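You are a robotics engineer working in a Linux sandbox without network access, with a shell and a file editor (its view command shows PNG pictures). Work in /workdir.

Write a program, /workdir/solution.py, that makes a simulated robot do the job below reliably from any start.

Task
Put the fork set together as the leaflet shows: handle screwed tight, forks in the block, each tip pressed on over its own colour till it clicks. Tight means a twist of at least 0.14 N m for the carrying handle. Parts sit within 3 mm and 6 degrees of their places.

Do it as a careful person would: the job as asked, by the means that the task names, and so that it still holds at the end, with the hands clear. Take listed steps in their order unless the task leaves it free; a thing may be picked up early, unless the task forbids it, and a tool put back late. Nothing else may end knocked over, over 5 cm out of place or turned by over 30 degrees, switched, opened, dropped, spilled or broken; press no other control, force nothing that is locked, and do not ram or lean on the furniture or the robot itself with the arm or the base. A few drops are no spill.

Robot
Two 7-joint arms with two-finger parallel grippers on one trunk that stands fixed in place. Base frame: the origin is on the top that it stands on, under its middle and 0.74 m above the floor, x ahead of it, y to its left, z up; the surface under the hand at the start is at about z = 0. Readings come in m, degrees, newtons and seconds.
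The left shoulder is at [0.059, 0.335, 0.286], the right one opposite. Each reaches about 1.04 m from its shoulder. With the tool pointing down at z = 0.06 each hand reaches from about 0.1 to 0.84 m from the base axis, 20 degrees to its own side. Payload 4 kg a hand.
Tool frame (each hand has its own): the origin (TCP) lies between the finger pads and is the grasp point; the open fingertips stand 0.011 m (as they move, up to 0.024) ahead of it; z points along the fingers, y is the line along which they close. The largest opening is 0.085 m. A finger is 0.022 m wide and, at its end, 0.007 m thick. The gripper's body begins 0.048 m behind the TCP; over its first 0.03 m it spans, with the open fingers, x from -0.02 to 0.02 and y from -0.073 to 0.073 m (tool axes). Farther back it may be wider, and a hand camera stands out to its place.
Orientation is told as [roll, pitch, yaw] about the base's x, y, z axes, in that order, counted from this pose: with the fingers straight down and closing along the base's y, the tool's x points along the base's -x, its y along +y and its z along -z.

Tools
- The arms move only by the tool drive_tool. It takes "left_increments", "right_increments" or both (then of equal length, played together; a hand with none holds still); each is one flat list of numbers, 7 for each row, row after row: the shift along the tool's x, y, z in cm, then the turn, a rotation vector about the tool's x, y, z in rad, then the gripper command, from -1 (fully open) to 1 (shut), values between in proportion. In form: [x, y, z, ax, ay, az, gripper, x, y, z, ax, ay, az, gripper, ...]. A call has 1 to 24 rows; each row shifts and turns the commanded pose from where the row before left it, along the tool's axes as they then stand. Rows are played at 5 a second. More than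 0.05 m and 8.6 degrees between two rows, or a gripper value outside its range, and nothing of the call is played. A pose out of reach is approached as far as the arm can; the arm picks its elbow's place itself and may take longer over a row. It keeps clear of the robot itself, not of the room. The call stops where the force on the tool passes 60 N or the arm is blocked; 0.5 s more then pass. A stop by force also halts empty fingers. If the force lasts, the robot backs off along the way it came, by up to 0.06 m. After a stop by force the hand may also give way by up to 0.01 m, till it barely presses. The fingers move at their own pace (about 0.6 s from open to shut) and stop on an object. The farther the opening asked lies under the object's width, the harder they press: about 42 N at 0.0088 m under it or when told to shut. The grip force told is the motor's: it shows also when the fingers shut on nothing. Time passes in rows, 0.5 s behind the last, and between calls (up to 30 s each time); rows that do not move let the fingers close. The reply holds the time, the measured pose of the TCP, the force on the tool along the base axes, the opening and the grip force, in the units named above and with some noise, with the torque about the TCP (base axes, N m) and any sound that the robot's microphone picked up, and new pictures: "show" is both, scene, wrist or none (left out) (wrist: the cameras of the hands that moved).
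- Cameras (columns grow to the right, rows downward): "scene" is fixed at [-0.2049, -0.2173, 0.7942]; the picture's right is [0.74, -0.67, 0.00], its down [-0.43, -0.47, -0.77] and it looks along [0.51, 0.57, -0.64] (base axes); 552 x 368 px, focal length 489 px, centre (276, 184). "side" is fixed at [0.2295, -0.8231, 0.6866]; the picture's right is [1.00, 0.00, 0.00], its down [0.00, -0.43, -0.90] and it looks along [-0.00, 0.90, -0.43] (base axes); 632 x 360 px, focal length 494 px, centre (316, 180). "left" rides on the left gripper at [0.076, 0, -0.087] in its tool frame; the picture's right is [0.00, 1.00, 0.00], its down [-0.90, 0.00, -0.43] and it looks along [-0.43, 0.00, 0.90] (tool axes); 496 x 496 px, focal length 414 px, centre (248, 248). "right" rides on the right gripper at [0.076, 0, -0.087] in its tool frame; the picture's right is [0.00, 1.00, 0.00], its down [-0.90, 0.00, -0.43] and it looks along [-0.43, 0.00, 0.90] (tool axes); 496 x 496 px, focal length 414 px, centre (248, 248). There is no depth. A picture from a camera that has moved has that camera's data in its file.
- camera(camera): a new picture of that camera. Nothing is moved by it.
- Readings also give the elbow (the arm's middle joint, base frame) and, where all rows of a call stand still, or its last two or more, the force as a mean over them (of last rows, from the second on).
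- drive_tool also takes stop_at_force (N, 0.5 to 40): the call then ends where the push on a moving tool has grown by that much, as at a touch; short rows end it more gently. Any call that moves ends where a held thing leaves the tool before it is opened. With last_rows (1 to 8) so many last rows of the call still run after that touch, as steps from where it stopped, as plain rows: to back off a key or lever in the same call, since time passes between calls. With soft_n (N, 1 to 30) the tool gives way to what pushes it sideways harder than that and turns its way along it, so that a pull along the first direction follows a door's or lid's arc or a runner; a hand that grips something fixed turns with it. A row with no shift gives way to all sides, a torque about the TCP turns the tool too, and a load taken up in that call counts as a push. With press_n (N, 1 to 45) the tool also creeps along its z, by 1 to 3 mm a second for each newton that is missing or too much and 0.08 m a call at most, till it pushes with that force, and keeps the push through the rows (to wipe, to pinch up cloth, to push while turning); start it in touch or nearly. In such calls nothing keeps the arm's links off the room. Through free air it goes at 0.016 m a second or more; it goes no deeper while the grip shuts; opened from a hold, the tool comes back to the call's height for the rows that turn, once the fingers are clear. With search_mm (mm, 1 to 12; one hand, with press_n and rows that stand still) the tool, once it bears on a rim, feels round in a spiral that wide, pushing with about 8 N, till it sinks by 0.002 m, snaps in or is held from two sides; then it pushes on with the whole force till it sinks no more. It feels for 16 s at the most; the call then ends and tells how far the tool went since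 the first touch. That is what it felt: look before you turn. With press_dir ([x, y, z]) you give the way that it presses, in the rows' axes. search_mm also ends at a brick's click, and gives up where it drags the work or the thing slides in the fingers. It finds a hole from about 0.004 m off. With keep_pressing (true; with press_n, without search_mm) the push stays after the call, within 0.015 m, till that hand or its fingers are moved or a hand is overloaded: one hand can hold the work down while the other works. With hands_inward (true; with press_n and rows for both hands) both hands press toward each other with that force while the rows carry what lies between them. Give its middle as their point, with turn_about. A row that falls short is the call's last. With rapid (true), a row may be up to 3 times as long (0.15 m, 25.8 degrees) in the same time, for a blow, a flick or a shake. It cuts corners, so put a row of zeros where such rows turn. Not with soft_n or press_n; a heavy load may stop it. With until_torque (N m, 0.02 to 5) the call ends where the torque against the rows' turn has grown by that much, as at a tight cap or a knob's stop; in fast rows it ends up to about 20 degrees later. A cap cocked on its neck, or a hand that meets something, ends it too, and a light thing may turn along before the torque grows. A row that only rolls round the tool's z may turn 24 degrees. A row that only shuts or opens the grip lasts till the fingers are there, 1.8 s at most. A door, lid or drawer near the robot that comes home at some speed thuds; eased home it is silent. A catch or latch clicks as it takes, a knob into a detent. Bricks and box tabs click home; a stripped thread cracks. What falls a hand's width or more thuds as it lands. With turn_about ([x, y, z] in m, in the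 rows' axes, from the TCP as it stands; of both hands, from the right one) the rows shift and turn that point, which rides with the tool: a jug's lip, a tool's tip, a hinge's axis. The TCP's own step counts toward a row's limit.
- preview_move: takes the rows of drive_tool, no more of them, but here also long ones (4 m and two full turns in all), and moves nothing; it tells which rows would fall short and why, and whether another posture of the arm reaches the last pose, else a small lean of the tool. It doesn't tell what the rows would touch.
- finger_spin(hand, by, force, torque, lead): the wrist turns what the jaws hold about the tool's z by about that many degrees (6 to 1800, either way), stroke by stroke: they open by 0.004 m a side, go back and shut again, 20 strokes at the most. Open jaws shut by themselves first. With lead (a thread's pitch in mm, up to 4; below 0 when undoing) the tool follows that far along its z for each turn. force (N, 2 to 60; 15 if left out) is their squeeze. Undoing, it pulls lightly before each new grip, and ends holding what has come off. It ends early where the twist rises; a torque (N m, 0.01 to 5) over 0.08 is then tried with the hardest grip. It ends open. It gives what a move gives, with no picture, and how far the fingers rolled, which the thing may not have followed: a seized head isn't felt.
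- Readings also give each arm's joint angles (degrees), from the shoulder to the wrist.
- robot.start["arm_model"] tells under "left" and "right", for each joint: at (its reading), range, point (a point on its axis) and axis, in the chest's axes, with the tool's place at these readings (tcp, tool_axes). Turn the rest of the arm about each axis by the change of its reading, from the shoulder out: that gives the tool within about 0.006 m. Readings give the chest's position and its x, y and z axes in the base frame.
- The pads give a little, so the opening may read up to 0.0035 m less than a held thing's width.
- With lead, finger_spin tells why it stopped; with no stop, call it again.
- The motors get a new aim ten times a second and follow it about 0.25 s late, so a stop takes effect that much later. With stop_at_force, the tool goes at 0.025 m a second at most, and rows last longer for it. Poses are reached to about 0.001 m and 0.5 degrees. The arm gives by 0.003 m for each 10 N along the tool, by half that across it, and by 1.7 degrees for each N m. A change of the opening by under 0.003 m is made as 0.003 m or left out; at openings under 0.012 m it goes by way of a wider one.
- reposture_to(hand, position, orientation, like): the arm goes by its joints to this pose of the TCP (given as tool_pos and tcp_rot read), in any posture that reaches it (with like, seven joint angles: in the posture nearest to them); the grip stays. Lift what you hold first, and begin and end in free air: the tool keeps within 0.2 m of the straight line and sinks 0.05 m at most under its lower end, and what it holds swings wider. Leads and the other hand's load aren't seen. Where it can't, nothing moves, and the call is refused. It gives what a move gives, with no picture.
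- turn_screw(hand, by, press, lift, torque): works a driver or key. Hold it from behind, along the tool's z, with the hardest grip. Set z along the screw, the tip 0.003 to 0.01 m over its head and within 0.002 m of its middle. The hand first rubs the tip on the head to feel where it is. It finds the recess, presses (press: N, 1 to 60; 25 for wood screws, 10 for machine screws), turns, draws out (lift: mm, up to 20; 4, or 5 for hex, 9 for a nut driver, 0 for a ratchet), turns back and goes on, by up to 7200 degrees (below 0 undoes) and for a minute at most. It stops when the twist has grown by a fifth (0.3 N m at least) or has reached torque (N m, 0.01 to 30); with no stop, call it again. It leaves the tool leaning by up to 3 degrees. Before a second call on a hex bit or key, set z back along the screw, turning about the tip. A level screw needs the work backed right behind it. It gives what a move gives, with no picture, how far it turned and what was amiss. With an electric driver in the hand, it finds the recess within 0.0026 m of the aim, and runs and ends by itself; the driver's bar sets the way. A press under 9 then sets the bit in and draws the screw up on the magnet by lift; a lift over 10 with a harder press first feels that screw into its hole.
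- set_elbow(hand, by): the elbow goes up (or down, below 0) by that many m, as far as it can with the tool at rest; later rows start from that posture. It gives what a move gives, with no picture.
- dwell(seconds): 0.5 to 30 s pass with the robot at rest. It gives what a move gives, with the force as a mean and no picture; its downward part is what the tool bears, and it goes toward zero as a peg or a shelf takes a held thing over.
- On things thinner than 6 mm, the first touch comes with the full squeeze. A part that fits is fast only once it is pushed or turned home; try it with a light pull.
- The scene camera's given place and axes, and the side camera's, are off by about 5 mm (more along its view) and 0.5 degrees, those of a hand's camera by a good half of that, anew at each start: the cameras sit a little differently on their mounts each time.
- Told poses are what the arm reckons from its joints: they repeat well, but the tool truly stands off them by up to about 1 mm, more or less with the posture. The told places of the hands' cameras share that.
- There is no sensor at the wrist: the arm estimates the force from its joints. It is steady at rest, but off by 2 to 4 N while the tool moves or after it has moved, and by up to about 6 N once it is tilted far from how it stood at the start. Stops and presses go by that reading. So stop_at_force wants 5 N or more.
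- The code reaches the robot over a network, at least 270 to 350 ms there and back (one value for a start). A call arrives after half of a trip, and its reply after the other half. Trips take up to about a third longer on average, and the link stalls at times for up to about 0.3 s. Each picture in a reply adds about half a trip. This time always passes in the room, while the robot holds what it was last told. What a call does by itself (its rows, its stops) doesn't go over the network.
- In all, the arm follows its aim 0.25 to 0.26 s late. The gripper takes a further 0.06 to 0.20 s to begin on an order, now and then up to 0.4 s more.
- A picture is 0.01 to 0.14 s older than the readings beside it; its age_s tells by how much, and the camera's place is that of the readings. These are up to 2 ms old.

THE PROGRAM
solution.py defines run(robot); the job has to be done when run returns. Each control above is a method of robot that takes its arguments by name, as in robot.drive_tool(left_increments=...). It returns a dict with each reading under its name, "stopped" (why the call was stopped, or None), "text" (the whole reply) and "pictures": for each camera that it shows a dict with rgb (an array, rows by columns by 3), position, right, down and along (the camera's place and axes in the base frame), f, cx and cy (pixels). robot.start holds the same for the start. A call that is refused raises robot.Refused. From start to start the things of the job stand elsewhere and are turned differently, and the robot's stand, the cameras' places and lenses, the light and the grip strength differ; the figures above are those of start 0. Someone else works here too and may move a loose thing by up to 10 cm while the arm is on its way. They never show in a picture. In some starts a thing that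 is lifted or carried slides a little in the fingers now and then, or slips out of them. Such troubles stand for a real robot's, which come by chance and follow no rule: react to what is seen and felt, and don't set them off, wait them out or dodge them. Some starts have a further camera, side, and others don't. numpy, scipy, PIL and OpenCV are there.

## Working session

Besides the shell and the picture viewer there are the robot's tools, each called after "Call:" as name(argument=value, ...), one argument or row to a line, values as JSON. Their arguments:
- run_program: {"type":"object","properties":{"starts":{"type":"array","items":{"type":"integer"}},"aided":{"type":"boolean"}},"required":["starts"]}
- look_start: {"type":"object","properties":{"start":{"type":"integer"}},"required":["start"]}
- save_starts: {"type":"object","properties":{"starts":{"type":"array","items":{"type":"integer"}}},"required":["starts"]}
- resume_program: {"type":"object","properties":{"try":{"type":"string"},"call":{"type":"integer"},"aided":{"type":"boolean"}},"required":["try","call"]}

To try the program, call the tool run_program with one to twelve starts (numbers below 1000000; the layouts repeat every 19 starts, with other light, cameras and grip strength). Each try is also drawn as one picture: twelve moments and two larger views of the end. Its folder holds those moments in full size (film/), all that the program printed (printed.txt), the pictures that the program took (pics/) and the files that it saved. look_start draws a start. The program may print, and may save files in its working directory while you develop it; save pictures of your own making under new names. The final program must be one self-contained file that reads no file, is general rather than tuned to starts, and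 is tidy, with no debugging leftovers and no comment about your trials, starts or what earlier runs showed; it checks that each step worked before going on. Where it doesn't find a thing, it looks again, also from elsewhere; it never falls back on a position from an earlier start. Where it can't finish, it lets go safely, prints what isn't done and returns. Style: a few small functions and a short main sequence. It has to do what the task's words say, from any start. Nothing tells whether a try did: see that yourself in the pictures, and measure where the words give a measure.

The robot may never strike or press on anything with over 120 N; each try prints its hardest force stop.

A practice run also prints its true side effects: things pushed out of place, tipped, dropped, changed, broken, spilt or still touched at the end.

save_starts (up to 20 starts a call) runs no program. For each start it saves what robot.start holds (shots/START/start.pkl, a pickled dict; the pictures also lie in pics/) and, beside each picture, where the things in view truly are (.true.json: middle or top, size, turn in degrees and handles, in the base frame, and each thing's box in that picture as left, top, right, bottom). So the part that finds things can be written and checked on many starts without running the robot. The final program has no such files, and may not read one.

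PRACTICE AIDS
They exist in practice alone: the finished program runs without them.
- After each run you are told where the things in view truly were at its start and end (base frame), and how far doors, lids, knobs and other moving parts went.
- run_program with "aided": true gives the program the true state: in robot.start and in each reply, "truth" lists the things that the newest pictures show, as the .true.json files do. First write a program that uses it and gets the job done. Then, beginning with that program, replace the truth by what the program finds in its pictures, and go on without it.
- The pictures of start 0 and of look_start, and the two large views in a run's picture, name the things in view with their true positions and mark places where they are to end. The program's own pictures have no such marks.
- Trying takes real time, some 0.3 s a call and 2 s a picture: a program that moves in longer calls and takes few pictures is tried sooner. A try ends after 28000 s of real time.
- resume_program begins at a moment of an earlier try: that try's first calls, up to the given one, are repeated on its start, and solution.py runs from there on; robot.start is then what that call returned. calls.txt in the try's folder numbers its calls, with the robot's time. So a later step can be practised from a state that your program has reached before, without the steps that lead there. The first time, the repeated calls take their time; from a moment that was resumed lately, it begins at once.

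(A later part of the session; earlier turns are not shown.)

```bash
cd /workdir; cat src/a_geo.py src/b_see.py
```

```text
"""Puts the fondue fork set together: the handle, then the forks, then the tips.

Poses are 4 x 4 matrices in the base frame; lengths are in metres and angles in degrees.
A part's z axis points up once the part is in its place.
"""
from contextlib import suppress
from copy import copy
from dataclasses import dataclass, replace
from functools import cache
from itertools import chain, groupby, islice, product

import cv2
import numpy as np
from numpy.linalg import inv, norm
from scipy import ndimage
from scipy.optimize import least_squares
from scipy.sparse.csgraph import dijkstra
from scipy.spatial.transform import Rotation

X, Y, Z = range(3)


class Trouble(Exception):
    """A step did not work out."""


# ---------------------------------------------------------------- geometry

def shift(x=0.0, y=0.0, z=0.0):
    offset = np.stack(np.broadcast_arrays(x, y, z), -1)
    pose = np.tile(np.eye(4), offset.shape[:-1] + (1, 1))
    pose[..., :3, 3] = offset
    return pose


def turn(axis, angle):
    angle, i, j = np.radians(angle), (axis + 1) % 3, (axis + 2) % 3
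    pose = np.tile(np.eye(4), np.shape(angle) + (1, 1))
    pose[..., i, i] = pose[..., j, j] = np.cos(angle)
    pose[..., j, i], pose[..., i, j] = np.sin(angle), -np.sin(angle)
    return pose


def nudge(step):
    """The pose that a shift and a rotation vector stand for."""
    pose = np.eye(4)
    pose[:3, 3], pose[:3, :3] = step[:3], cv2.Rodrigues(step[3:])[0]
    return pose


def step_between(a, b):
    """The shift and rotation vector, in a's axes, that lead from pose a to pose b."""
    change = inv(a) @ b
    return np.r_[change[:3, 3], cv2.Rodrigues(change[:3, :3])[0].ravel()]


def line(a, b, pace=0.04):
    """Poses on the straight way from a to b, a row apart."""
    step = step_between(a, b)
    count = int(max(norm(step[:3]) / pace, norm(step[3:]) / 0.145)) + 1
    return [a @ nudge(step * (k + 1) / count) for k in range(count)]


def carry(pose, points):
    return np.asarray(points) @ pose[..., :3, :3].swapaxes(-1, -2) + pose[..., None, :3, 3]


def combinations(*values):
    return np.array(list(product(*values)), float).T


def lattice(low, high, spacing):
    """Points on the surface of a box."""
    points = combinations(*(np.linspace(a, b, int(abs(b - a) / spacing) + 2) for a, b in zip(low, high))).T
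    return points[((points == low) | (points == high)).any(1)]


def distance(points, pose, low, high, radius):
    """From points to a solid: a box, widened all round its z axis by a radius."""
    local = carry(inv(pose), points)
    out = np.maximum(np.maximum(low - local, local - high), 0)
    sideways = np.maximum(np.sqrt(out[..., X] ** 2 + out[..., Y] ** 2) - radius, 0)
    return np.sqrt(sideways ** 2 + out[..., Z] ** 2)


def rod(pose, radius, bottom, top):
    return pose, (0, 0, bottom), (0, 0, top), radius


DOWN = turn(Y, 180)


# ---------------------------------------------------------------- the things of the job

class Piece:
    """A round piece of one colour, given by rings (height, radius) in millimetres."""

    def __init__(self, colour, *rings):
        heights, radii = np.array(rings).T / 1000
        self.colour, self.radius, self.bottom, self.top = colour, radii.max(), heights.min(), heights.max()
        self.hull = carry(turn(Z, range(0, 360, 15)), shift(radii, 0, heights)[:, :3, 3]).reshape(-1, 3)
        self.axis = np.outer(np.linspace(self.bottom, self.top, 9), (0, 0, 1))


@dataclass(eq=False)
class Part:
    name: str
    pieces: list        # the one that is gripped comes first
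    grips: tuple        # heights on its axis, leans of the tool from it and depths in the jaws, the best first
    lead: float         # how far it sinks into its place
    pose: np.ndarray    # as a kind: as it is laid out, at the origin

    @property
    def width(self):
        return 2 * self.pieces[0].radius

    @property
    def top(self):
        return max(piece.top for piece in self.pieces)

    @property
    def is_long(self):
        return len(self.pieces) > 1

    @property
    def heading(self):
        return turn(Z, np.degrees(np.arctan2(self.pose[Y, Z], self.pose[X, Z])))

    @property
    def middle(self):
        return carry(self.pose, self.pieces[0].axis).mean(0)

    def at(self, pose):
        return replace(self, pose=pose)

    def solids(self):
        return [rod(self.pose, piece.radius, piece.bottom, piece.top) for piece in self.pieces]

    def spheres(self):
        return np.vstack([np.insert(carry(self.pose, piece.axis), 3, piece.radius, axis=1) for piece in self.pieces])


HANDLE = Part("handle", [Piece("metal", (15, 5), (86, 5)), Piece("wood", (86, 8), (90, 16), (106, 16), (110, 11)),
                         Piece("metal", (0, 16), (4, 16), (15, 7))],
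              ((0.05,), (80, 70, 90, 100), (0.013, 0.016, 0.019)), 0.008, shift(-0.05, 0, 0.016) @ turn(Y, 90))
FORK = Part("fork", [Piece("walnut", (0, 6.8), (85, 6.8)), Piece("steel", (-22, 2.5), (-14, 4), (0, 4)),
                     Piece("steel", (85, 3.2), (93, 3.2)), Piece("steel", (-128, 1.8), (-22, 1.8))],
            ((0.05, 0.035, 0.02), (70, 60, 80, 90, 100), (0.01, 0.014, 0.019)), 0.128,
            shift(-0.0425, 0, 0.03) @ turn(Y, 90))
TIPS = {colour: Part(colour + " tip", [Piece(colour, (0, 8.5), (14, 8.5), (18, 7))],
                     ((0.009, 0.012), range(0, 91, 15), (0.018, 0.021)), 0.007, shift())
        for colour in ("red", "yellow", "green", "blue", "white", "purple")}
TIPPING_GRIPS = (0.012,), (45, 30, 60, 15, 0), (0.018, 0.021)   # for a tip that is only to be turned over or moved

# The block's frame lies at the foot of its stud, with y along the row of holes.
BLOCK_HEIGHT = 0.15
HOLES = np.array([0.131, 0.093, 0.055, -0.055, -0.093, -0.131])
DOTS = shift(-0.023, HOLES)[:, :3, 3]
BLOCK = [((-0.034, -0.15, -0.15), (0.022, 0.15, 0)), ((-0.058, -0.16, -0.15), (0.046, 0.16, -0.138))]
LEAFLET_WIDTH, LEAFLET_LENGTH, LEAFLET_LEAN = 0.42, 0.306, 30


# ---------------------------------------------------------------- pictures

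# Ranges of hue and of saturation, in logarithms of red and blue over green.
COLOURS = {"red": (-20, 15, 0.35, 9), "yellow": (-100, -70, 0.5, 9), "green": (-165, -120, 0.35, 9),
           "blue": (110, 170, 0.22, 9), "purple": (40, 90, 0.2, 9), "table": (-175, -112, 0.085, 0.33),
           "wood": (-75, -15, 0.17, 0.8), "walnut": (-46, -10, 0.15, 0.7)}
TABLE_TINT = np.array([-0.135, -0.088])


def sample(image, pixels):
    return cv2.remap(np.float32(image), np.float32(pixels), None, cv2.INTER_LINEAR, borderMode=cv2.BORDER_REPLICATE)


class View:
    """A picture from a hand's camera, sorted into colours."""

    def __init__(self, picture, arm):
        self.arm, self.tool, self.focal = arm, arm.pose, picture["f"]
        self.centre = np.array([picture["cx"], picture["cy"]]) - 0.5
        smooth = cv2.GaussianBlur(picture["rgb"].astype(np.float32), (0, 0), 1.0) + 2
        self.light, tint = smooth[..., 1], np.log(smooth[..., ::2] / smooth[..., 1:2])
        in_sight = self.beside_fingers(arm.reading("finger_gap"))
        red, blue = np.moveaxis(tint - self.colour_cast(tint, ~in_sight), -1, 0)
        hue, strength = np.degrees(np.arctan2(blue, red)), np.hypot(red, blue)
        self.masks = {name: (a < hue) & (hue < b) & (c <= strength) & (strength < d)
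                      for name, (a, b, c, d) in COLOURS.items()}
        self.masks.update(open=in_sight, white=(strength < 0.09) & (self.light > 40),
                          steel=np.hypot(red, blue - 0.04) < 0.11, metal=in_sight & ~self.masks["table"])
        self.shades = np.sqrt(smooth[..., 1:2]) * np.dstack([np.full_like(red, 0.8), red, blue]).astype(np.float32)
        self.depths = {}

    @property
    def pose(self):
        return self.tool @ self.arm.mount

    def colour_cast(self, tint, fingers):
        """The camera's tint of a neutral grey: roughly from the fingers, then finely from the table."""
        rough = np.median(tint[fingers & (self.light >= np.median(self.light[fingers]))], axis=0)
        table = (np.abs(tint - rough - TABLE_TINT) < (0.07, 0.1)).all(2)
        if table.mean() > 0.2:
            self.arm.casts.append(np.median(tint[table], axis=0) - TABLE_TINT)
        return np.median(self.arm.casts or [rough], axis=0)

    def beside_fingers(self, gap):
        mask = np.ones(self.light.shape, np.uint8)
        for (low, high, *_), side in product(finger_boxes(gap), (1, -1)):
            corners = self.project(carry(self.tool, lattice(low, high, 1) * (1, side, 1)))
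            cv2.fillConvexPoly(mask, cv2.convexHull(np.clip(corners, -9999, 9999).astype(np.int32)), 0)
        return mask > 0

    def since(self, earlier):
        """What is new since an earlier picture from the same place, as if it lay on bare table."""
        pixels = np.moveaxis(np.indices(self.light.shape)[::-1], 0, -1)
        before = sample(earlier.shades, earlier.project(self.cast(pixels, 0)))
        before *= np.median(self.shades[..., 0] / before[..., 0])
        changed = ndimage.binary_opening(norm(self.shades - before, axis=2) > 1.1, np.ones((4, 4)))
        news = copy(self)
        news.masks, news.depths = {name: mask & changed for name, mask in self.masks.items()}, {}
        news.masks.update(open=self.masks["open"], table=self.masks["open"], steel=self.masks["steel"])
        return news

    def project(self, points):
        local = carry(inv(self.pose), points)
        return local[..., :2] / np.maximum(local[..., 2:], 1e-3) * self.focal + self.centre

    def cast(self, pixels, height):
        """Where the rays through pixels meet a level plane."""
        rays = np.insert((pixels - self.centre) / self.focal, 2, 1, axis=-1) @ self.pose[:3, :3].T
        return self.pose[:3, 3] + rays * (height - self.pose[Z, 3]) / np.minimum(rays[..., 2:], -0.05)

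    def scale(self, points):
        """Pixels to the metre at some points."""
        return self.focal / np.maximum(carry(inv(self.pose), points)[..., Z], 1e-3)

    def shows(self, colour, points):
        column, row = np.moveaxis(np.clip(self.project(points) + 1.5, 0, len(self.light) + 1).astype(int), -1, 0)
        return np.pad(self.masks[colour], 1)[row, column]

    def faces(self, part):
        return self.shows("open", part.middle[None])[0]

    def depth(self, colour):
        """How many pixels deep each pixel lies in a colour; below zero outside it."""
        if colour not in self.depths:
            mask = self.masks[colour].astype(np.uint8)
            inner, outer = (cv2.distanceTransform(m, cv2.DIST_L2, 5).clip(0.5, 500) for m in (mask, 1 - mask))
            self.depths[colour] = cv2.GaussianBlur(inner - outer, (0, 0), 0.7)
        return self.depths[colour]

    def rim(self, points, count=60):
        """Evenly spaced points round the outline of a convex body."""
        hull = cv2.convexHull(self.project(points).astype(np.float32), returnPoints=False).ravel()
        loop = points[np.r_[hull, hull[0]]]
        run = np.r_[0, np.cumsum(norm(np.diff(self.project(loop), axis=0), axis=1))]
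        return np.stack([np.interp(np.linspace(0, run[-1], count, False), run, side) for side in loop.T], 1)

    def edges(self, colour, rim, reach):
        """For each point of a rim: the best edge of a colour within reach, its normal, and whether it is clear."""
        pixels = self.project(rim)
        normals = (np.roll(pixels, -1, 0) - np.roll(pixels, 1, 0))[:, ::-1] * (1, -1)
        normals /= norm(normals, axis=1, keepdims=True) + 1e-9
        probes = pixels[:, None] + normals[:, None] * np.arange(-reach - 3, reach + 3.1, 0.5)[:, None]
        shades, inside = sample(self.shades, probes), sample(self.masks[colour], probes)
        leaving = (inside[:, :-12] + inside[:, 3:-9] - inside[:, 9:-3] - inside[:, 12:]).clip(0) / 2
        contrast = norm(shades[:, 7:-5] - shades[:, 5:-7], axis=2)
        best = np.arange(len(rim)), (contrast * (leaving + 0.1)).argmax(1)
        return probes[:, 6:][best], normals, leaving[best] > 0.2

    def blobs(self, colour, ground, height, sizes):
        """The middles (pixels) of roundish patches of a colour and a size that lie on a ground."""
        _, labels, boxes, middles = cv2.connectedComponentsWithStats((self.depth(colour) > 0).astype(np.uint8))
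        widths = 2 * np.sqrt(boxes[:, 4] / np.pi)
        size = widths / self.scale(self.cast(middles, height))
        for label in np.flatnonzero((sizes[0] < size) & (size < sizes[1])):
            ring = self.cast(middles[label] + turn(Z, range(0, 360, 15))[:, :2, X] * (0.65 * widths[label] + 2), height)
            if (self.depth(colour)[labels == label].max() > 0.3 * widths[label] and self.shows("open", ring).all()
                    and self.shows(ground, ring).mean() > 0.45):
                yield middles[label]


LEVEL, LIFTED, FREE = (0.004, 0.004, 0, 0, 0, 0.05), (0.004, 0.004, 0.004, 0, 0, 0.3), (0.005, 0.005, 0.01, 0.1, 0.1, 0.1)


def fit(views, part, slack, reaches=(14, 7, 4, 4)):
    """Moves a part onto its outline in the pictures, by about the slack along and about the base's axes."""
    for reach in reaches:
        pivot, rows = shift(*part.middle), []
        trials = pivot @ np.array([nudge(step) for step in np.diag(slack) / 100]) @ inv(pivot)
        for piece, view in product(part.pieces[:3], views):
            rim = view.rim(carry(part.pose, piece.hull), 80 if piece is part.pieces[0] else 30)
            edges, normals, clear = view.edges(piece.colour, rim, reach)
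            moves = np.sum(([edges, *view.project(carry(trials, rim))] - view.project(rim)) * normals, axis=2)
            rows.append(np.vstack([clear, moves])[:, view.shows("open", rim)])
        clear, misses, *slopes = np.hstack(rows)
        slopes, left = 100 * np.array(slopes), misses
        for scale in np.geomspace(reach, reach / 6, 6):
            weighted = slopes * (clear + 0.3) / (1 + (left / scale) ** 2)
            step = np.linalg.solve(weighted @ slopes.T + 3 * np.eye(6), weighted @ misses)
            left = misses - step @ slopes
        part = part.at(pivot @ nudge(step * slack) @ inv(pivot) @ part.pose)
    return part


def agreement(view, part):
    """The share of a part's outline that runs along edges in a picture."""
    rim = view.rim(carry(part.pose, part.pieces[0].hull))
    misses = norm(view.edges(part.pieces[0].colour, rim, 8)[0] - view.project(rim), axis=1)
    in_sight = view.shows("open", rim)
    return np.sum(in_sight * np.exp(-(misses / 1.5) ** 2)) / max(in_sight.sum(), 15)


def likeness(view, part):
    """How well the colours on and beside a part agree with a picture (up to 1), for one pose or many."""
    shares = []
    for piece in part.pieces:
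        axis = carry(part.pose, piece.axis[1:-1])
        side = np.cross(part.pose[..., None, :3, Z], axis - view.pose[:3, 3])
        side *= (piece.radius + 0.004) / norm(side, axis=-1, keepdims=True)
        alone = view.shows(piece.colour, axis) * (1 - view.shows(piece.colour, np.stack([axis + side, axis - side])).mean(0))
        shares.append(np.where(view.shows("open", axis), alone, 0.3).mean(-1))
    return (np.mean(shares, axis=0) + np.min(shares[:2], axis=0)) / 2


def support(views, part):
    """A part's likeness to the better half of the pictures that face it."""
    scores = sorted(likeness(view, part) for view in views if view.faces(part))
    return np.mean(scores[(len(scores) - 1) // 2:] or [0])


def spot_long(view, part):
    """The parts of this long kind that lie in a picture."""
    depth, found = view.depth(part.pieces[0].colour), []
    ridge = np.argwhere((depth > 1) & (depth > ndimage.maximum_filter(depth, 5) - 0.7))
    seeds = view.cast(ridge[:, ::-1], part.middle[Z])
    seeds = seeds[np.abs(2 * depth[tuple(ridge.T)] / view.scale(seeds) / part.width - 0.9) < 0.55]
    seeds = seeds[np.unique(np.round(seeds / 0.004), axis=0, return_index=True)[1]]
    poses = (shift(*seeds.T[:2])[:, None] @ turn(Z, range(0, 360, 3)) @ part.pose).reshape(-1, 4, 4)
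    for piece in part.pieces[1::-1]:
        poses = poses[view.shows(piece.colour, carry(poses, piece.axis[3:7:3])).any(1)]
    scores = likeness(view, part.at(poses))
    while len(scores) and scores.max() > 0.6:
        found.append(part.at(poses[scores.argmax()]))
        scores[distance(carry(poses, [(0, 0, 0.02), (0, 0, 0.07)]), *found[-1].solids()[0]).max(1) < 0.012] = 0
    return found


def spot(view, part):
    if part.is_long:
        return spot_long(view, part)
    blobs = view.blobs(part.pieces[0].colour, "table", 0.009, (0.011, 0.032))
    return [part.at(shift(*view.cast(middle, 0.009)[:2])) for middle in blobs]


def find(views, kind):
    """The loose parts of one kind in some pictures, the surest first."""
    parts = [fit([other for other in views if other is view or other.faces(part)], part, LEVEL, (7, 4, 4))
             for view in views for part in spot(view, kind)]
    found = []
    for part in sorted(parts, key=lambda part: -support(views, part)):
        if support(views, part) > 0.55 and all(distance([part.middle], *other.solids()[0]) > 0.005 for other in found):
            found.append(part)
    return found


def triangulate(views, part, eye):
    """A part that was spotted from an eye, moved along that line of sight and tipped to suit other pictures."""
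    nearer, pitch = combinations(np.arange(-0.1, 0.25, 0.006), range(-60, 61, 4) if part.is_long else [0])
    middles = part.middle + np.outer(nearer, eye - part.middle)
    poses = shift(*middles.T) @ part.heading @ turn(Y, pitch) @ inv(part.heading) @ shift(*-part.middle) @ part.pose
    scores = sum(likeness(view, part.at(poses)) for view in views)
    best = np.flatnonzero(scores > scores.max() - 0.05)
    return part.at(poses[best[len(best) // 2]])


def settle(views, part):
    """A long part as it lies in some close pictures: level on the table or on the rack, or else aslant."""
    aslant = fit(views, part, FREE)
    lying = shift(*aslant.middle[:2]) @ aslant.heading @ turn(Y, 90) @ shift(*-part.pieces[0].axis.mean(0))
    level = [fit(views, part.at(shift(z=height) @ lying), LEVEL)
             for height in (max(piece.radius for piece in part.pieces), FORK.middle[Z])]
    return max([*level, aslant], key=lambda guess: np.mean([agreement(view, guess) for view in views]) + 0.04 * (guess in level))


def hollowness(view, face):
    """How clearly a picture shows a hole in a tip's end; below zero if it shows none."""
    sight, circle = view.pose[:3, 3] - face[:3, 3], turn(Z, range(0, 360, 30))[:, :3, X]
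    inner, outer = sample(view.light, view.project(carry(face, [0.002 * circle, 0.0058 * circle])))
    darkness = 1 - np.percentile(inner, 25) / np.median(outer)
    return max(sight @ face[:3, Z] / norm(sight) - 0.2, 0) * np.clip(darkness - 0.15, -0.15, 0.2)


def orient(views, tip):
    """A tip as it rests in some close pictures: upright, upside down or on its side."""
    def score(guess):
        outline = [agreement(view, fit([view], guess, (0.002, 0.002, 0.002, 0, 0, 0), [4])) for view in views]
        ends = [hollowness(view, guess.pose @ DOWN) - max(hollowness(view, guess.pose @ shift(z=0.018)), 0) for view in views]
        return np.mean(outline) + np.sum(ends)

    rests = shift(*tip.middle) @ [shift(), DOWN, *turn(Z, range(0, 360, 30)) @ turn(Y, 90)] @ shift(z=-0.009)
    return max((fit(views, tip.at(rest), LIFTED, (10, 5, 4)) for rest in rests), key=score)


def see_dots(views):
    """Each sighting of a coloured dot on the block's top: its picture, colour and pixel."""
    return [(view, colour, middle) for view, colour in product(views, TIPS)
            for middle in view.blobs(colour, "wood", BLOCK_HEIGHT, (0.0125, 0.019))]


def find_block(views):
    """The block's rough pose and the colours of its dots from left to right, or None."""
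    dots, places = see_dots(views), {}
    for colour in TIPS:
        seen = np.array([view.cast(pixel, BLOCK_HEIGHT) for view, name, pixel in dots if name == colour])
        if not len(seen):
            return None
        places[colour] = seen[norm(seen[:, None] - seen, axis=2).sum(1).argmin()]
    colours = sorted(places, key=lambda colour: -places[colour][Y])
    places = np.array([places[colour] for colour in colours])
    x, y, _ = HOLES @ places
    pose = shift(*places.mean(0)) @ turn(Z, np.degrees(np.arctan2(-x, y))) @ shift(-DOTS[0, X])
    return (pose, colours) if np.abs(carry(pose, DOTS) - places).max() < 0.012 else None


def calibrate(arm, views, block, colours):
    """Finds where a hand's pictures put the block, and the first time how its camera sits; tells whether they agree."""
    dots = see_dots([view for view in views if view.arm is arm])
    if len(dots) < 12:
        return False
    lens, tools, pixels = dots[0][0], np.array([dot[0].tool for dot in dots]), np.array([dot[2] for dot in dots])
    points = np.array([[DOTS[colours.index(dot[1])]] for dot in dots])
    slack = np.array([[0.02, 0.02, 0.001, 0, 0, 0.1], [0.002, 0.002, 0.004, 0.005, 0.005, 0.005]])
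    slack[1] *= arm.block is None

    def poses(step):
        return block @ nudge(step[:6] * slack[0]), arm.mount @ nudge(step[6:] * slack[1])

    def misses(step):
        pose, mount = poses(step)
        local = carry(inv(tools @ mount) @ pose, points)[:, 0]
        return np.r_[(local[:, :2] / local[:, 2:] * lens.focal + lens.centre - pixels).ravel(), 0.5 * step]

    result = least_squares(misses, least_squares(misses, np.zeros(12), loss="soft_l1").x, loss="cauchy")
    if np.median(np.abs(result.fun[:-12])) > 1.2:
        return False
    arm.block, arm.mount = poses(result.x)
    return True


class Floor:
    """A map of where bare table has been seen."""
    GRAIN, CORNER = 0.003, np.array([-0.1, -0.9])

    def __init__(self, views=()):
        self.points = np.insert(np.stack(np.indices((400, 700)), -1) * self.GRAIN + self.CORNER, 2, 0, axis=-1)
        self.bare, self.clear = np.zeros(self.points.shape[:2], bool), None
        for view in views:
            self.add(view)

    def add(self, view):
        self.bare |= ndimage.binary_opening(view.shows("table", self.points) & view.shows("open", self.points),
                                            np.ones((4, 4)))
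        self.clear = cv2.distanceTransform(self.bare.astype(np.uint8), cv2.DIST_L2, 5) * self.GRAIN

    def room(self, points):
        """How far the table is bare round the spots under some points."""
        cells = np.moveaxis((points[..., :2] - self.CORNER) / self.GRAIN, -1, 0)
        return ndimage.map_coordinates(self.clear, cells, order=0)

    def extent(self):
        """How far the table is known to reach along x and y."""
        return self.CORNER + [self.GRAIN * np.flatnonzero(self.bare.sum(axis) > 50).max(initial=0) for axis in (Y, X)]

    def leaflets(self):
        """The poses of the middles of the leaflets' front edges, from their footprints along the back wall."""
        rows, columns = (np.indices((161, 161)) - 80) * self.GRAIN
        yaws, scores, found = np.arange(-15, 16), [], []
        for cos, sin in turn(Z, yaws)[:, :2, X]:
            x, y = rows * cos + columns * sin, np.abs(columns * cos - rows * sin)
            outside = np.where(x < 0.15, np.maximum(-x, y - LEAFLET_WIDTH / 2), 1)
            kernel = np.where(outside < 0, -1.0, outside < 0.01)
            scores.append(cv2.filter2D(self.bare.astype(np.float32), -1, kernel) / np.sum(kernel > 0))
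        scores = np.array(scores) * (np.abs(self.extent()[X] - self.points[..., X] - 0.24) < 0.12)
        while scores.max() > 0.25:
            yaw, row, column = np.unravel_index(scores.argmax(), scores.shape)
            found.append(shift(*self.points[row, column]) @ turn(Z, yaws[yaw]))
            scores[..., max(column - 150, 0):column + 150] = 0
        return found
```

```bash
cd /workdir; cat src/c_arm.py src/d_cell.py
```

```text
# ---------------------------------------------------------------- the arms

LOWEST = np.array([-165, -115, -165, 18, -165, 15, -163])   # joint angles kept to
HIGHEST = np.array([165, 115, 165, 139, 165, 111, 163])
MOUNT = shift(0.076, 0, -0.087) @ turn(Y, -25.5) @ turn(Z, 90)   # a hand's camera in its tool frame
MAST = [rod(shift(), 0.05, 0, 0.12), (shift(), (-0.12, -0.02, 0), (0.07, 0.02, 0.05), 0),
        rod(shift(z=0.1) @ turn(Y, -22), 0.05, 0, 0.55), (shift(), (-0.3, -0.3, 0.6), (-0.06, 0.1, 0.9), 0)]
WIDE, SPARE = 0.085, 0.014   # the jaws' widest opening; by how much they open round a part
FINGERTIP = 0.024            # how far the shut fingers stand ahead of the tool's origin
HAND = [((-0.056, -0.025, -0.12), (0.04, 0.025, -0.082), 0.02, 0.005),
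        ((0.05, -0.014, -0.115), (0.098, 0.014, -0.082), 0.017, 0.005),
        ((0.0, -0.04, -0.166), (0.075, 0.04, -0.14), 0.03, 0.012)]


def finger_boxes(gap):
    """Boxes round one finger (tool frame), each with the spacing and radius of spheres to cover it."""
    y, z = gap / 2, -0.0135 * (gap / WIDE) ** 2
    return [((-0.011, y, z - 0.013), (0.011, y + 0.007, z + FINGERTIP), 0.013, 0.0015),
            ((-0.008, y + 0.013, z - 0.013), (0.008, y + 0.0135, z + 0.018), 0.017, 0.0015),
            ((-0.02, y, z - 0.035), (0.02, y + 0.03, z - 0.016), 0.02, 0.004),
            ((-0.02, 0, -0.08), (0.02, 0.064 + y / 5, -0.045), 0.018, 0.004)]


def hand_spheres(gap):
    """Spheres (x, y, z, radius) that cover a hand with a margin."""
    finger, body = (np.vstack([np.insert(lattice(*box[:3]), 3, box[3], axis=1) for box in boxes])
                    for boxes in (finger_boxes(gap), HAND))
    return np.vstack([finger, finger * (1, -1, 1, 1), body])


class Arm:
    """One arm: its readings, its kinematics and its plain moves."""

    def __init__(self, cell, name):
        self.cell, self.name, self.mount, self.parked = cell, name, MOUNT, False
        model = cell.state["arm_model"][name]
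        joints = np.array([*model["point"][1::2], model["tcp"]])
        links = np.diff(joints, axis=0)
        self.shoulder, self.lengths = joints[0] + cell.state["chest position"], norm(links, axis=1)
        self.signs = np.ones(7)
        self.signs[::2] = np.sign(np.sum(model["axis"][::2] * np.vstack([(0, 0, 1), links]), axis=1))
        self.opening, self.may_reposture, self.casts = WIDE, True, []
        self.block = self.held = None   # the block as this arm sees it; the part in the hand, in the tool's frame

    def reading(self, name):
        return np.array(self.cell.state[f"{self.name}_{name}"])

    @property
    def pose(self):
        roll, pitch, yaw = self.reading("tcp_rot")
        return shift(*self.reading("tool_pos")) @ turn(Z, yaw) @ turn(Y, pitch) @ turn(X, roll) @ DOWN

    @property
    def angles(self):
        return self.trace(self.reading("joint angles") * self.signs, [self.pose])[0]

    def frames(self, angles):
        """The frames of the seven joints; the last one is the tool's."""
        frame, frames = shift(*self.shoulder), []
        for k in range(7):
            frame = frame @ turn(Y if k % 2 else Z, angles[..., k] + 180 * (k == 6))
            frames.append(frame)
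            if k % 2:
                frame = frame @ shift(z=self.lengths[k // 2])
        return np.array(frames)

    def solids(self):
        frames = self.frames(self.angles)
        limbs = [rod(frame, 0.07, -0.06, length) for frame, length in zip(frames[1::2], self.lengths)]
        return [*limbs, (frames[6], (-0.056, -0.075, -0.17), (0.1, 0.075, 0.025), 0)]

    def solve(self, pose):
        """The joint angles for tool poses, with the elbow on top."""
        upper, fore, hand = self.lengths
        x, y, z = np.moveaxis(pose[..., :3, 3] - hand * pose[..., :3, Z] - self.shoulder, -1, 0)
        span = np.sqrt(x * x + y * y + z * z)
        elbow = np.arccos(np.clip((span ** 2 - upper ** 2 - fore ** 2) / (2 * upper * fore), -1, 1))
        lean = np.arccos(z / span) - np.arctan2(fore * np.sin(elbow), upper + fore * np.cos(elbow))
        swing = np.arctan2(y, x)
        wrist = turn(Y, -np.degrees(lean + elbow)) @ turn(Z, -np.degrees(swing)) @ pose
        return np.degrees(np.stack([swing, lean, 0 * x, elbow, np.arctan2(wrist[..., Y, Z], wrist[..., X, Z]),
                                    np.arccos(np.clip(wrist[..., Z, Z], -1, 1)),
                                    np.arctan2(-wrist[..., Z, Y], wrist[..., Z, X])], -1))

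    def trace(self, angles, poses):
        """The joint angles that the arm takes as it follows poses with the least joint motion."""
        way = []
        for pose in poses:
            for _ in range(2):
                frames = self.frames(angles)
                local = inv(frames[-1]) @ frames
                axes = local[range(7), :3, [Z, Y, Z, Y, Z, Y, Z]]
                slopes = np.hstack([np.cross(local[:, :3, 3], axes), axes])
                pull = np.linalg.solve(slopes.T @ slopes + 1e-5 * np.eye(6), step_between(frames[-1], pose))
                angles = angles + np.degrees(slopes @ pull)
            way.append(angles)
        return np.array(way)

    def play(self, steps, **options):
        """Plays steps as rows; tells whether they ran to their end."""
        grip = 1 - 2 * self.opening / WIDE
        for first in range(0, len(steps), 24):
            rows = [float(v) for step in steps[first:first + 24] for v in (*step[:3] * 100, *step[3:], grip)]
            if self.cell.call("drive_tool", **{f"{self.name}_increments": rows}, **options)["stopped"]:
                return False
        return True

    def follow(self, poses, pace=0.045, **options):
        way = [self.pose]
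        for pose in [*poses, poses[-1]]:
            way += line(way[-1], pose, pace)
        return self.play([step_between(a, b) for a, b in zip(way, way[1:])], **options)

    def reposture(self, angles):
        pose = self.frames(angles)[-1]
        turned = Rotation.from_matrix((pose @ turn(Y, 180.01))[:3, :3]).as_euler("xyz", degrees=True)
        try:
            return not self.cell.call("reposture_to", hand=self.name, position=pose[:3, 3].tolist(),
                                      orientation=turned.tolist(), like=(angles * self.signs).tolist())["stopped"]
        except self.cell.robot.Refused:
            self.may_reposture = False
            return False

    def run(self, legs):
        """Goes along a route of tool poses and joint angles; tells whether it arrived."""
        for by_joints, group in groupby(legs, lambda leg: leg.ndim == 1):
            if not (all(map(self.reposture, group)) if by_joints else self.follow(list(group))):
                return False
        self.may_reposture = True
        return self.is_at(legs[-1], 0.01)

    def is_at(self, pose, within):
        return norm(step_between(self.pose, pose) * (1, 1, 1, 0.15, 0.15, 0.15)) < within

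    def go(self, pose):
        """Goes straight to a nearby pose and settles on it."""
        for _ in range(3):
            if self.is_at(pose, 0.0012):
                return
            if not self.follow([pose], 0.02):
                self.check_hold()
                raise Trouble(f"the {self.name} arm was stopped")

    def feel(self, pose, force=7):
        """Goes slowly toward a pose till it meets something; gives the distance left."""
        self.follow([pose], 0.01, stop_at_force=force)
        return norm(step_between(self.pose, pose)[:3])

    def jaws(self, opening):
        self.opening = opening
        self.play([np.zeros(6)])

    def check_hold(self):
        if self.held and self.reading("finger_gap") < 0.0015:
            lost, self.held = self.held, None
            raise Trouble(f"the {lost.name} has left the hand")

    def release(self):
        self.jaws(self.held.width + SPARE)
        self.held = None
        self.follow([self.pose @ shift(z=-0.05)], 0.02)


# ---------------------------------------------------------------- ways through the room

ROOMY = 0.01   # the margin kept on the way through the air
RANDOM = np.random.default_rng(0)


class Planner:
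    """Finds free ways for an arm among the solids known now."""

    def __init__(self, arm, solids):
        self.arm, self.solids, self.start = arm, solids, arm.angles
        self.hand = hand_spheres(arm.held.width + SPARE if arm.held else arm.opening)
        self.load = arm.held.spheres() if arm.held else np.zeros((0, 4))
        self.lowest, self.highest = np.minimum(LOWEST, self.start - 2), np.maximum(HIGHEST, self.start + 2)

    def room(self, angles, loaded=True):
        """For each set of joint angles, the free distance round each of the arm's spheres."""
        frames, (upper, fore, hand) = self.arm.frames(angles), self.arm.lengths
        groups = [(frames[1], [(0, 0, upper * k, 0.078 if k == 1 else 0.062) for k in (0.45, 0.65, 0.85, 1)]),
                  (frames[3], [(0, 0, fore * k, 0.07 if k == 1 else 0.06) for k in (0.2, 0.4, 0.6, 0.8, 1)]),
                  (frames[5], [(0, 0, hand * k, 0.053) for k in (0.12, 0.24, 0.36, 0.48)]),
                  (frames[5], [(0, 0, hand * 0.62, 0.044), (0, 0, hand * 0.78, 0.024)])]
        limbs = np.hstack([carry(frame, np.array(spheres)[:, :3]) for frame, spheres in groups])
        spheres = np.vstack([self.hand, self.load]) if loaded else self.hand
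        points = carry(frames[6], spheres[:, :3])
        limb_room = np.array([distance(limbs, *solid) for solid in self.solids])
        hand_room = distance(points, *rod(frames[1], 0.075, 0, upper))
        extent = norm(spheres[:, :3] - (0, 0, -0.22 * hand), axis=1).max() + 0.03
        for solid, near in zip(self.solids, limb_room[..., -1] < extent):
            if near.any():
                hand_room[near] = np.minimum(hand_room[near], distance(points[near], *solid))
        radii = np.vstack([*(spheres for _, spheres in groups), spheres])[:, 3]
        return np.hstack([limb_room.min(0), hand_room]) - radii

    def margin(self, poses, loaded=True):
        """The free distance at each tool pose; below zero where it can't be taken."""
        angles, margin = self.arm.solve(poses), np.full(len(poses), -1.0)
        reached = ((angles > LOWEST) & (angles < HIGHEST)).all(1)
        if reached.any():
            margin[reached] = self.room(angles[reached], loaded).min(1)
        return margin

    def is_free(self, way, margin=0.0, loaded=True):
        """Whether a way of joint angles keeps the margin, or at least the room that it starts with."""
        if (way < self.lowest).any() or (way > self.highest).any():
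            return False
        room = self.room(np.vstack([way, (way[1:] + way[:-1]) / 2]), loaded)
        return (room >= np.minimum(margin, room[0]) - 0.001).all()

    def passes(self, angles, poses, margin=0.0, loaded=True):
        """The joint angles after following poses, or None if that way isn't free."""
        if angles is None:
            return None
        way = np.vstack([angles, self.arm.trace(angles, poses)])
        return way[-1] if self.is_free(way, margin, loaded) else None

    def way_out(self, pose, angles):
        """The nearest roomy pose that lies a straight way from the given one."""
        up, back, x, y = combinations((0, 0.03, 0.07, 0.12, 0.18), (0, 0.05, 0.12), *[(0, -0.04, 0.04)] * 2)
        poses = (shift(x, y, up) @ pose @ shift(z=-back))[np.argsort(up + back + 4 * np.hypot(x, y))]
        for batch in np.split(poses, (1, 15)):
            for out in batch[self.margin(batch) > ROOMY + 0.002][:8]:
                if self.passes(angles, line(pose, out)) is not None:
                    return out
        return pose

    def glide(self, start, end):
        """Joint angles on the straight way between two sets of them, a row apart."""
        poses = self.arm.frames(np.linspace(start, end, 9))[-1]
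        rows = sum(max(norm(s[:3]) / 0.035, norm(s[3:]) / 0.125) for s in map(step_between, poses, poses[1:]))
        return np.linspace(start, end, int(max(rows, np.abs(end - start).max() / 12)) + 2)

    def paths(self, start, end):
        """Free chains of joint angles from start to end, the shortest first, over stations drawn at random."""
        if self.is_free(self.glide(start, end), ROOMY):
            yield [end]
        stations = start + RANDOM.uniform(-0.3, 1.3, (200, 1)).clip(0, 1) * (end - start)
        stations += RANDOM.normal((0, -18, 0, -5, 0, 0, 0), (18, 14, 0, 14, 25, 15, 25), stations.shape)
        stations = stations.clip(LOWEST + 8, HIGHEST - 8)
        stations = np.vstack([start, end, stations[self.room(stations).min(1) > 2 * ROOMY][:40]])
        lengths = norm((stations[:, None] - stations) * (2, 2, 1, 1.5, 1, 1, 0.7), axis=2) ** 1.3
        lengths[0, 1] = lengths[1, 0] = np.inf
        is_free = cache(lambda a, b: self.is_free(self.glide(stations[a], stations[b]), ROOMY))
        for _ in range(40):
            onward, stops = dijkstra(lengths, indices=1, return_predecessors=True)[1], [0]
            while onward[stops[-1]] >= 0:
                stops.append(onward[stops[-1]])
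            links = list(zip(stops, stops[1:]))
            if not links:
                return
            a, b = next((link for link in links if not is_free(*link)), links[RANDOM.integers(len(links))])
            if is_free(a, b):
                yield stations[stops[1:]]
            lengths[a, b] = lengths[b, a] = np.inf

    def crossing(self, angles, path, drift):
        """Legs along a path and the angles at its end: rows while the elbow drifts little, else joint moves."""
        legs = []
        for end in path:
            way = self.glide(angles, end)
            poses = self.arm.frames(way)[-1]
            angles = self.passes(angles, poses[1:], ROOMY)
            if angles is not None and (abs(angles[2] - end[2]) < drift or not self.arm.may_reposture):
                legs += list(poses[1:])
            elif self.arm.may_reposture and self.is_free(way, ROOMY):
                legs, angles = legs + [end], end
            else:
                return legs, None
        return legs, angles

    def route(self, rise, plan):
        """The legs that lead from a rise across and down to a plan's first pose, so that the rest can follow."""
        risen = self.arm.trace(self.start, rise)[-1]
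        over = self.way_out(plan[0], self.arm.solve(plan[0]))
        for path in islice(self.paths(risen, self.arm.solve(over)), 4):
            for drift in (25, 0):
                legs, angles = self.crossing(risen, path, drift)
                for k, (a, b) in enumerate(zip([over, *plan], plan)):
                    angles = self.passes(angles, line(a, b, 0.025), loaded=k == 0)
                if angles is not None:
                    return rise + legs + line(over, plan[0], 0.025)
        return None

    def strain(self, plans):
        """How near each plan comes to the joints' ends.

        A plan is a row of poses: the arm travels to the first and goes straight on to the others.
        """
        angles = self.arm.solve(plans)
        spare = np.minimum(angles - LOWEST, HIGHEST - angles).min(1)
        return np.where(spare.min(1) > 0, np.exp(-spare / 12).sum(1), np.inf)

    def costs(self, plans):
        """How strained and cramped each plan is; endless if it can't be done."""
        strain = self.strain(plans)
        margin = np.isfinite(strain) * 0.03
        for k in reversed(range(plans.shape[1])):
            margin[margin > 0] = np.minimum(margin[margin > 0], self.margin(plans[margin > 0, k], k == 0))
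        return np.where(margin > 0, strain + 0.5 * np.exp(-np.abs(margin) / 0.005), np.inf)

    def choose(self, plans, costs):
        """The cheapest plan that can be done, and the route to it."""
        costs = costs + norm(self.arm.solve(plans[:, 0]) - self.start, axis=1) / 300
        order = np.argsort(costs + self.strain(plans))
        rise = line(self.arm.pose, self.way_out(self.arm.pose, self.start), 0.025)
        for batch in np.array_split(order, len(order) // 100 + 1):
            totals = costs[batch] + self.costs(plans[batch])
            for plan in plans[batch[np.argsort(totals)[:min(np.isfinite(totals).sum(), 5)]]]:
                legs = self.route(rise, plan)
                if legs:
                    return plan, legs
        raise Trouble(f"the {self.arm.name} arm has no free way")


# ---------------------------------------------------------------- the robot in its room

class Cell:
    """The link to the robot, and what is known of the room."""

    def __init__(self, robot):
        self.robot, self.state, self.heard = robot, robot.start, ""
        self.arms = [Arm(self, "left"), Arm(self, "right")]
        joints = [arm.frames(arm.angles)[:, :2, 3] for arm in self.arms]
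        self.edges = np.max(joints, axis=(0, 1)) + (0.2, 0.1)   # walls may stand beyond these x and y
        self.fixtures = [(shift(), (-2, -2, 0), (2, 2, 0.27), 0)]   # kept out of until the table is surveyed
        self.floor, self.views, self.snags = Floor(), [], []
        self.loose, self.fitted = [], []   # parts, the fitted ones in the block's frame
        self.block = self.colours = None

    def call(self, control, **arguments):
        self.state = getattr(self.robot, control)(**arguments)
        self.heard += str(self.state.get("heard") or "")
        return self.state

    def other(self, arm):
        return self.arms[arm is self.arms[0]]

    def furniture(self):
        """The solids that stand on the table, but for the loose parts."""
        posts = [rod(shift(*arm.shoulder), *size) for arm in self.arms for size in ((0.047, -1, 0), (0.07, -0.06, 0.06))]
        fitted = [solid for part in self.fitted for solid in part.at(self.block @ part.pose).solids()]
        return [*MAST, *posts, *self.fixtures, *fitted, *((self.block, *box, 0) for box in BLOCK if self.colours)]

    def planner(self, arm, alone=False):
        solids = [(shift(), (-2, -2, -1), (2, 2, 0), 0), (shift(x=self.edges[X]), (0, -2, 0), (1, 2, 2), 0),
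                  (shift(y=self.edges[Y]), (-2, 0, 0), (2, 1, 2), 0), *self.furniture()]
        solids += [solid for part in self.loose for solid in part.solids()]
        return Planner(arm, solids if alone else solids + self.other(arm).solids())

    def travel(self, arm, plans, costs=0.0):
        """Takes an arm to the first pose of the best of some plans; gives that plan."""
        arm.parked = False
        for _ in range(3):
            plan, legs = self.planner(arm).choose(plans, costs)
            arrived = arm.run(legs)
            arm.check_hold()
            if arrived:
                return plan
        raise Trouble(f"the {arm.name} arm did not arrive")

    def park(self, arm):
        """Takes an arm up and out to its own side, as far as there is room."""
        if not arm.parked:
            swing, yaw = combinations(np.arange(45, -46, -15), (0, -45, 45, -90, 90))
            outward = shift(*arm.shoulder) @ turn(Z, swing * np.sign(arm.shoulder[Y]))
            poses = outward @ shift(0.31, 0, 0.11) @ turn(Z, 180 + yaw) @ DOWN
            self.travel(arm, poses[:, None], -swing / 30)
            arm.parked = True

    def snap(self, arm):
        arm.play([np.zeros(6)])
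        return View(self.robot.camera(camera=arm.name)["pictures"][arm.name], arm)

    def shoot(self, arm, tools, costs=0.0):
        """Takes a picture from the best of some tool poses."""
        self.park(self.other(arm))
        self.travel(arm, tools[:, None], costs)
        return self.snap(arm)

    def look(self, arm, point, span, tilt, unlike=()):
        """Takes a picture of a point from about so far and so much aslant, and unlike some other pictures."""
        side, slant, spin, far = combinations(range(0, 360, 45), (0, 15, 30, 45), range(0, 360, 30), (1, 1.3))
        cameras = shift(*point) @ turn(Z, side) @ turn(Y, 180 + slant) @ turn(Z, spin) @ shift(z=-span * far)
        tools = cameras @ turn(X, -5) @ inv(arm.mount)
        sight = np.linspace(point, cameras[:, :3, 3], 20, axis=1)[:, 2:]
        hidden = np.min([distance(sight, *solid) for solid in self.furniture()], axis=(0, 2)) < 0.008
        costs = np.abs(slant - tilt) / 30 + 3 * far + 5 * hidden
        for view in unlike:
            change = (cameras - view.pose)[:, :3, :3]
            costs += np.exp(-norm(change, axis=(1, 2)) ** 2) + 2 * np.exp(-2 * norm(change[..., Z], axis=1) ** 2)
        high = tools[:, Z, 3] > 0.09
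        return self.shoot(arm, tools[high], costs[high])
```

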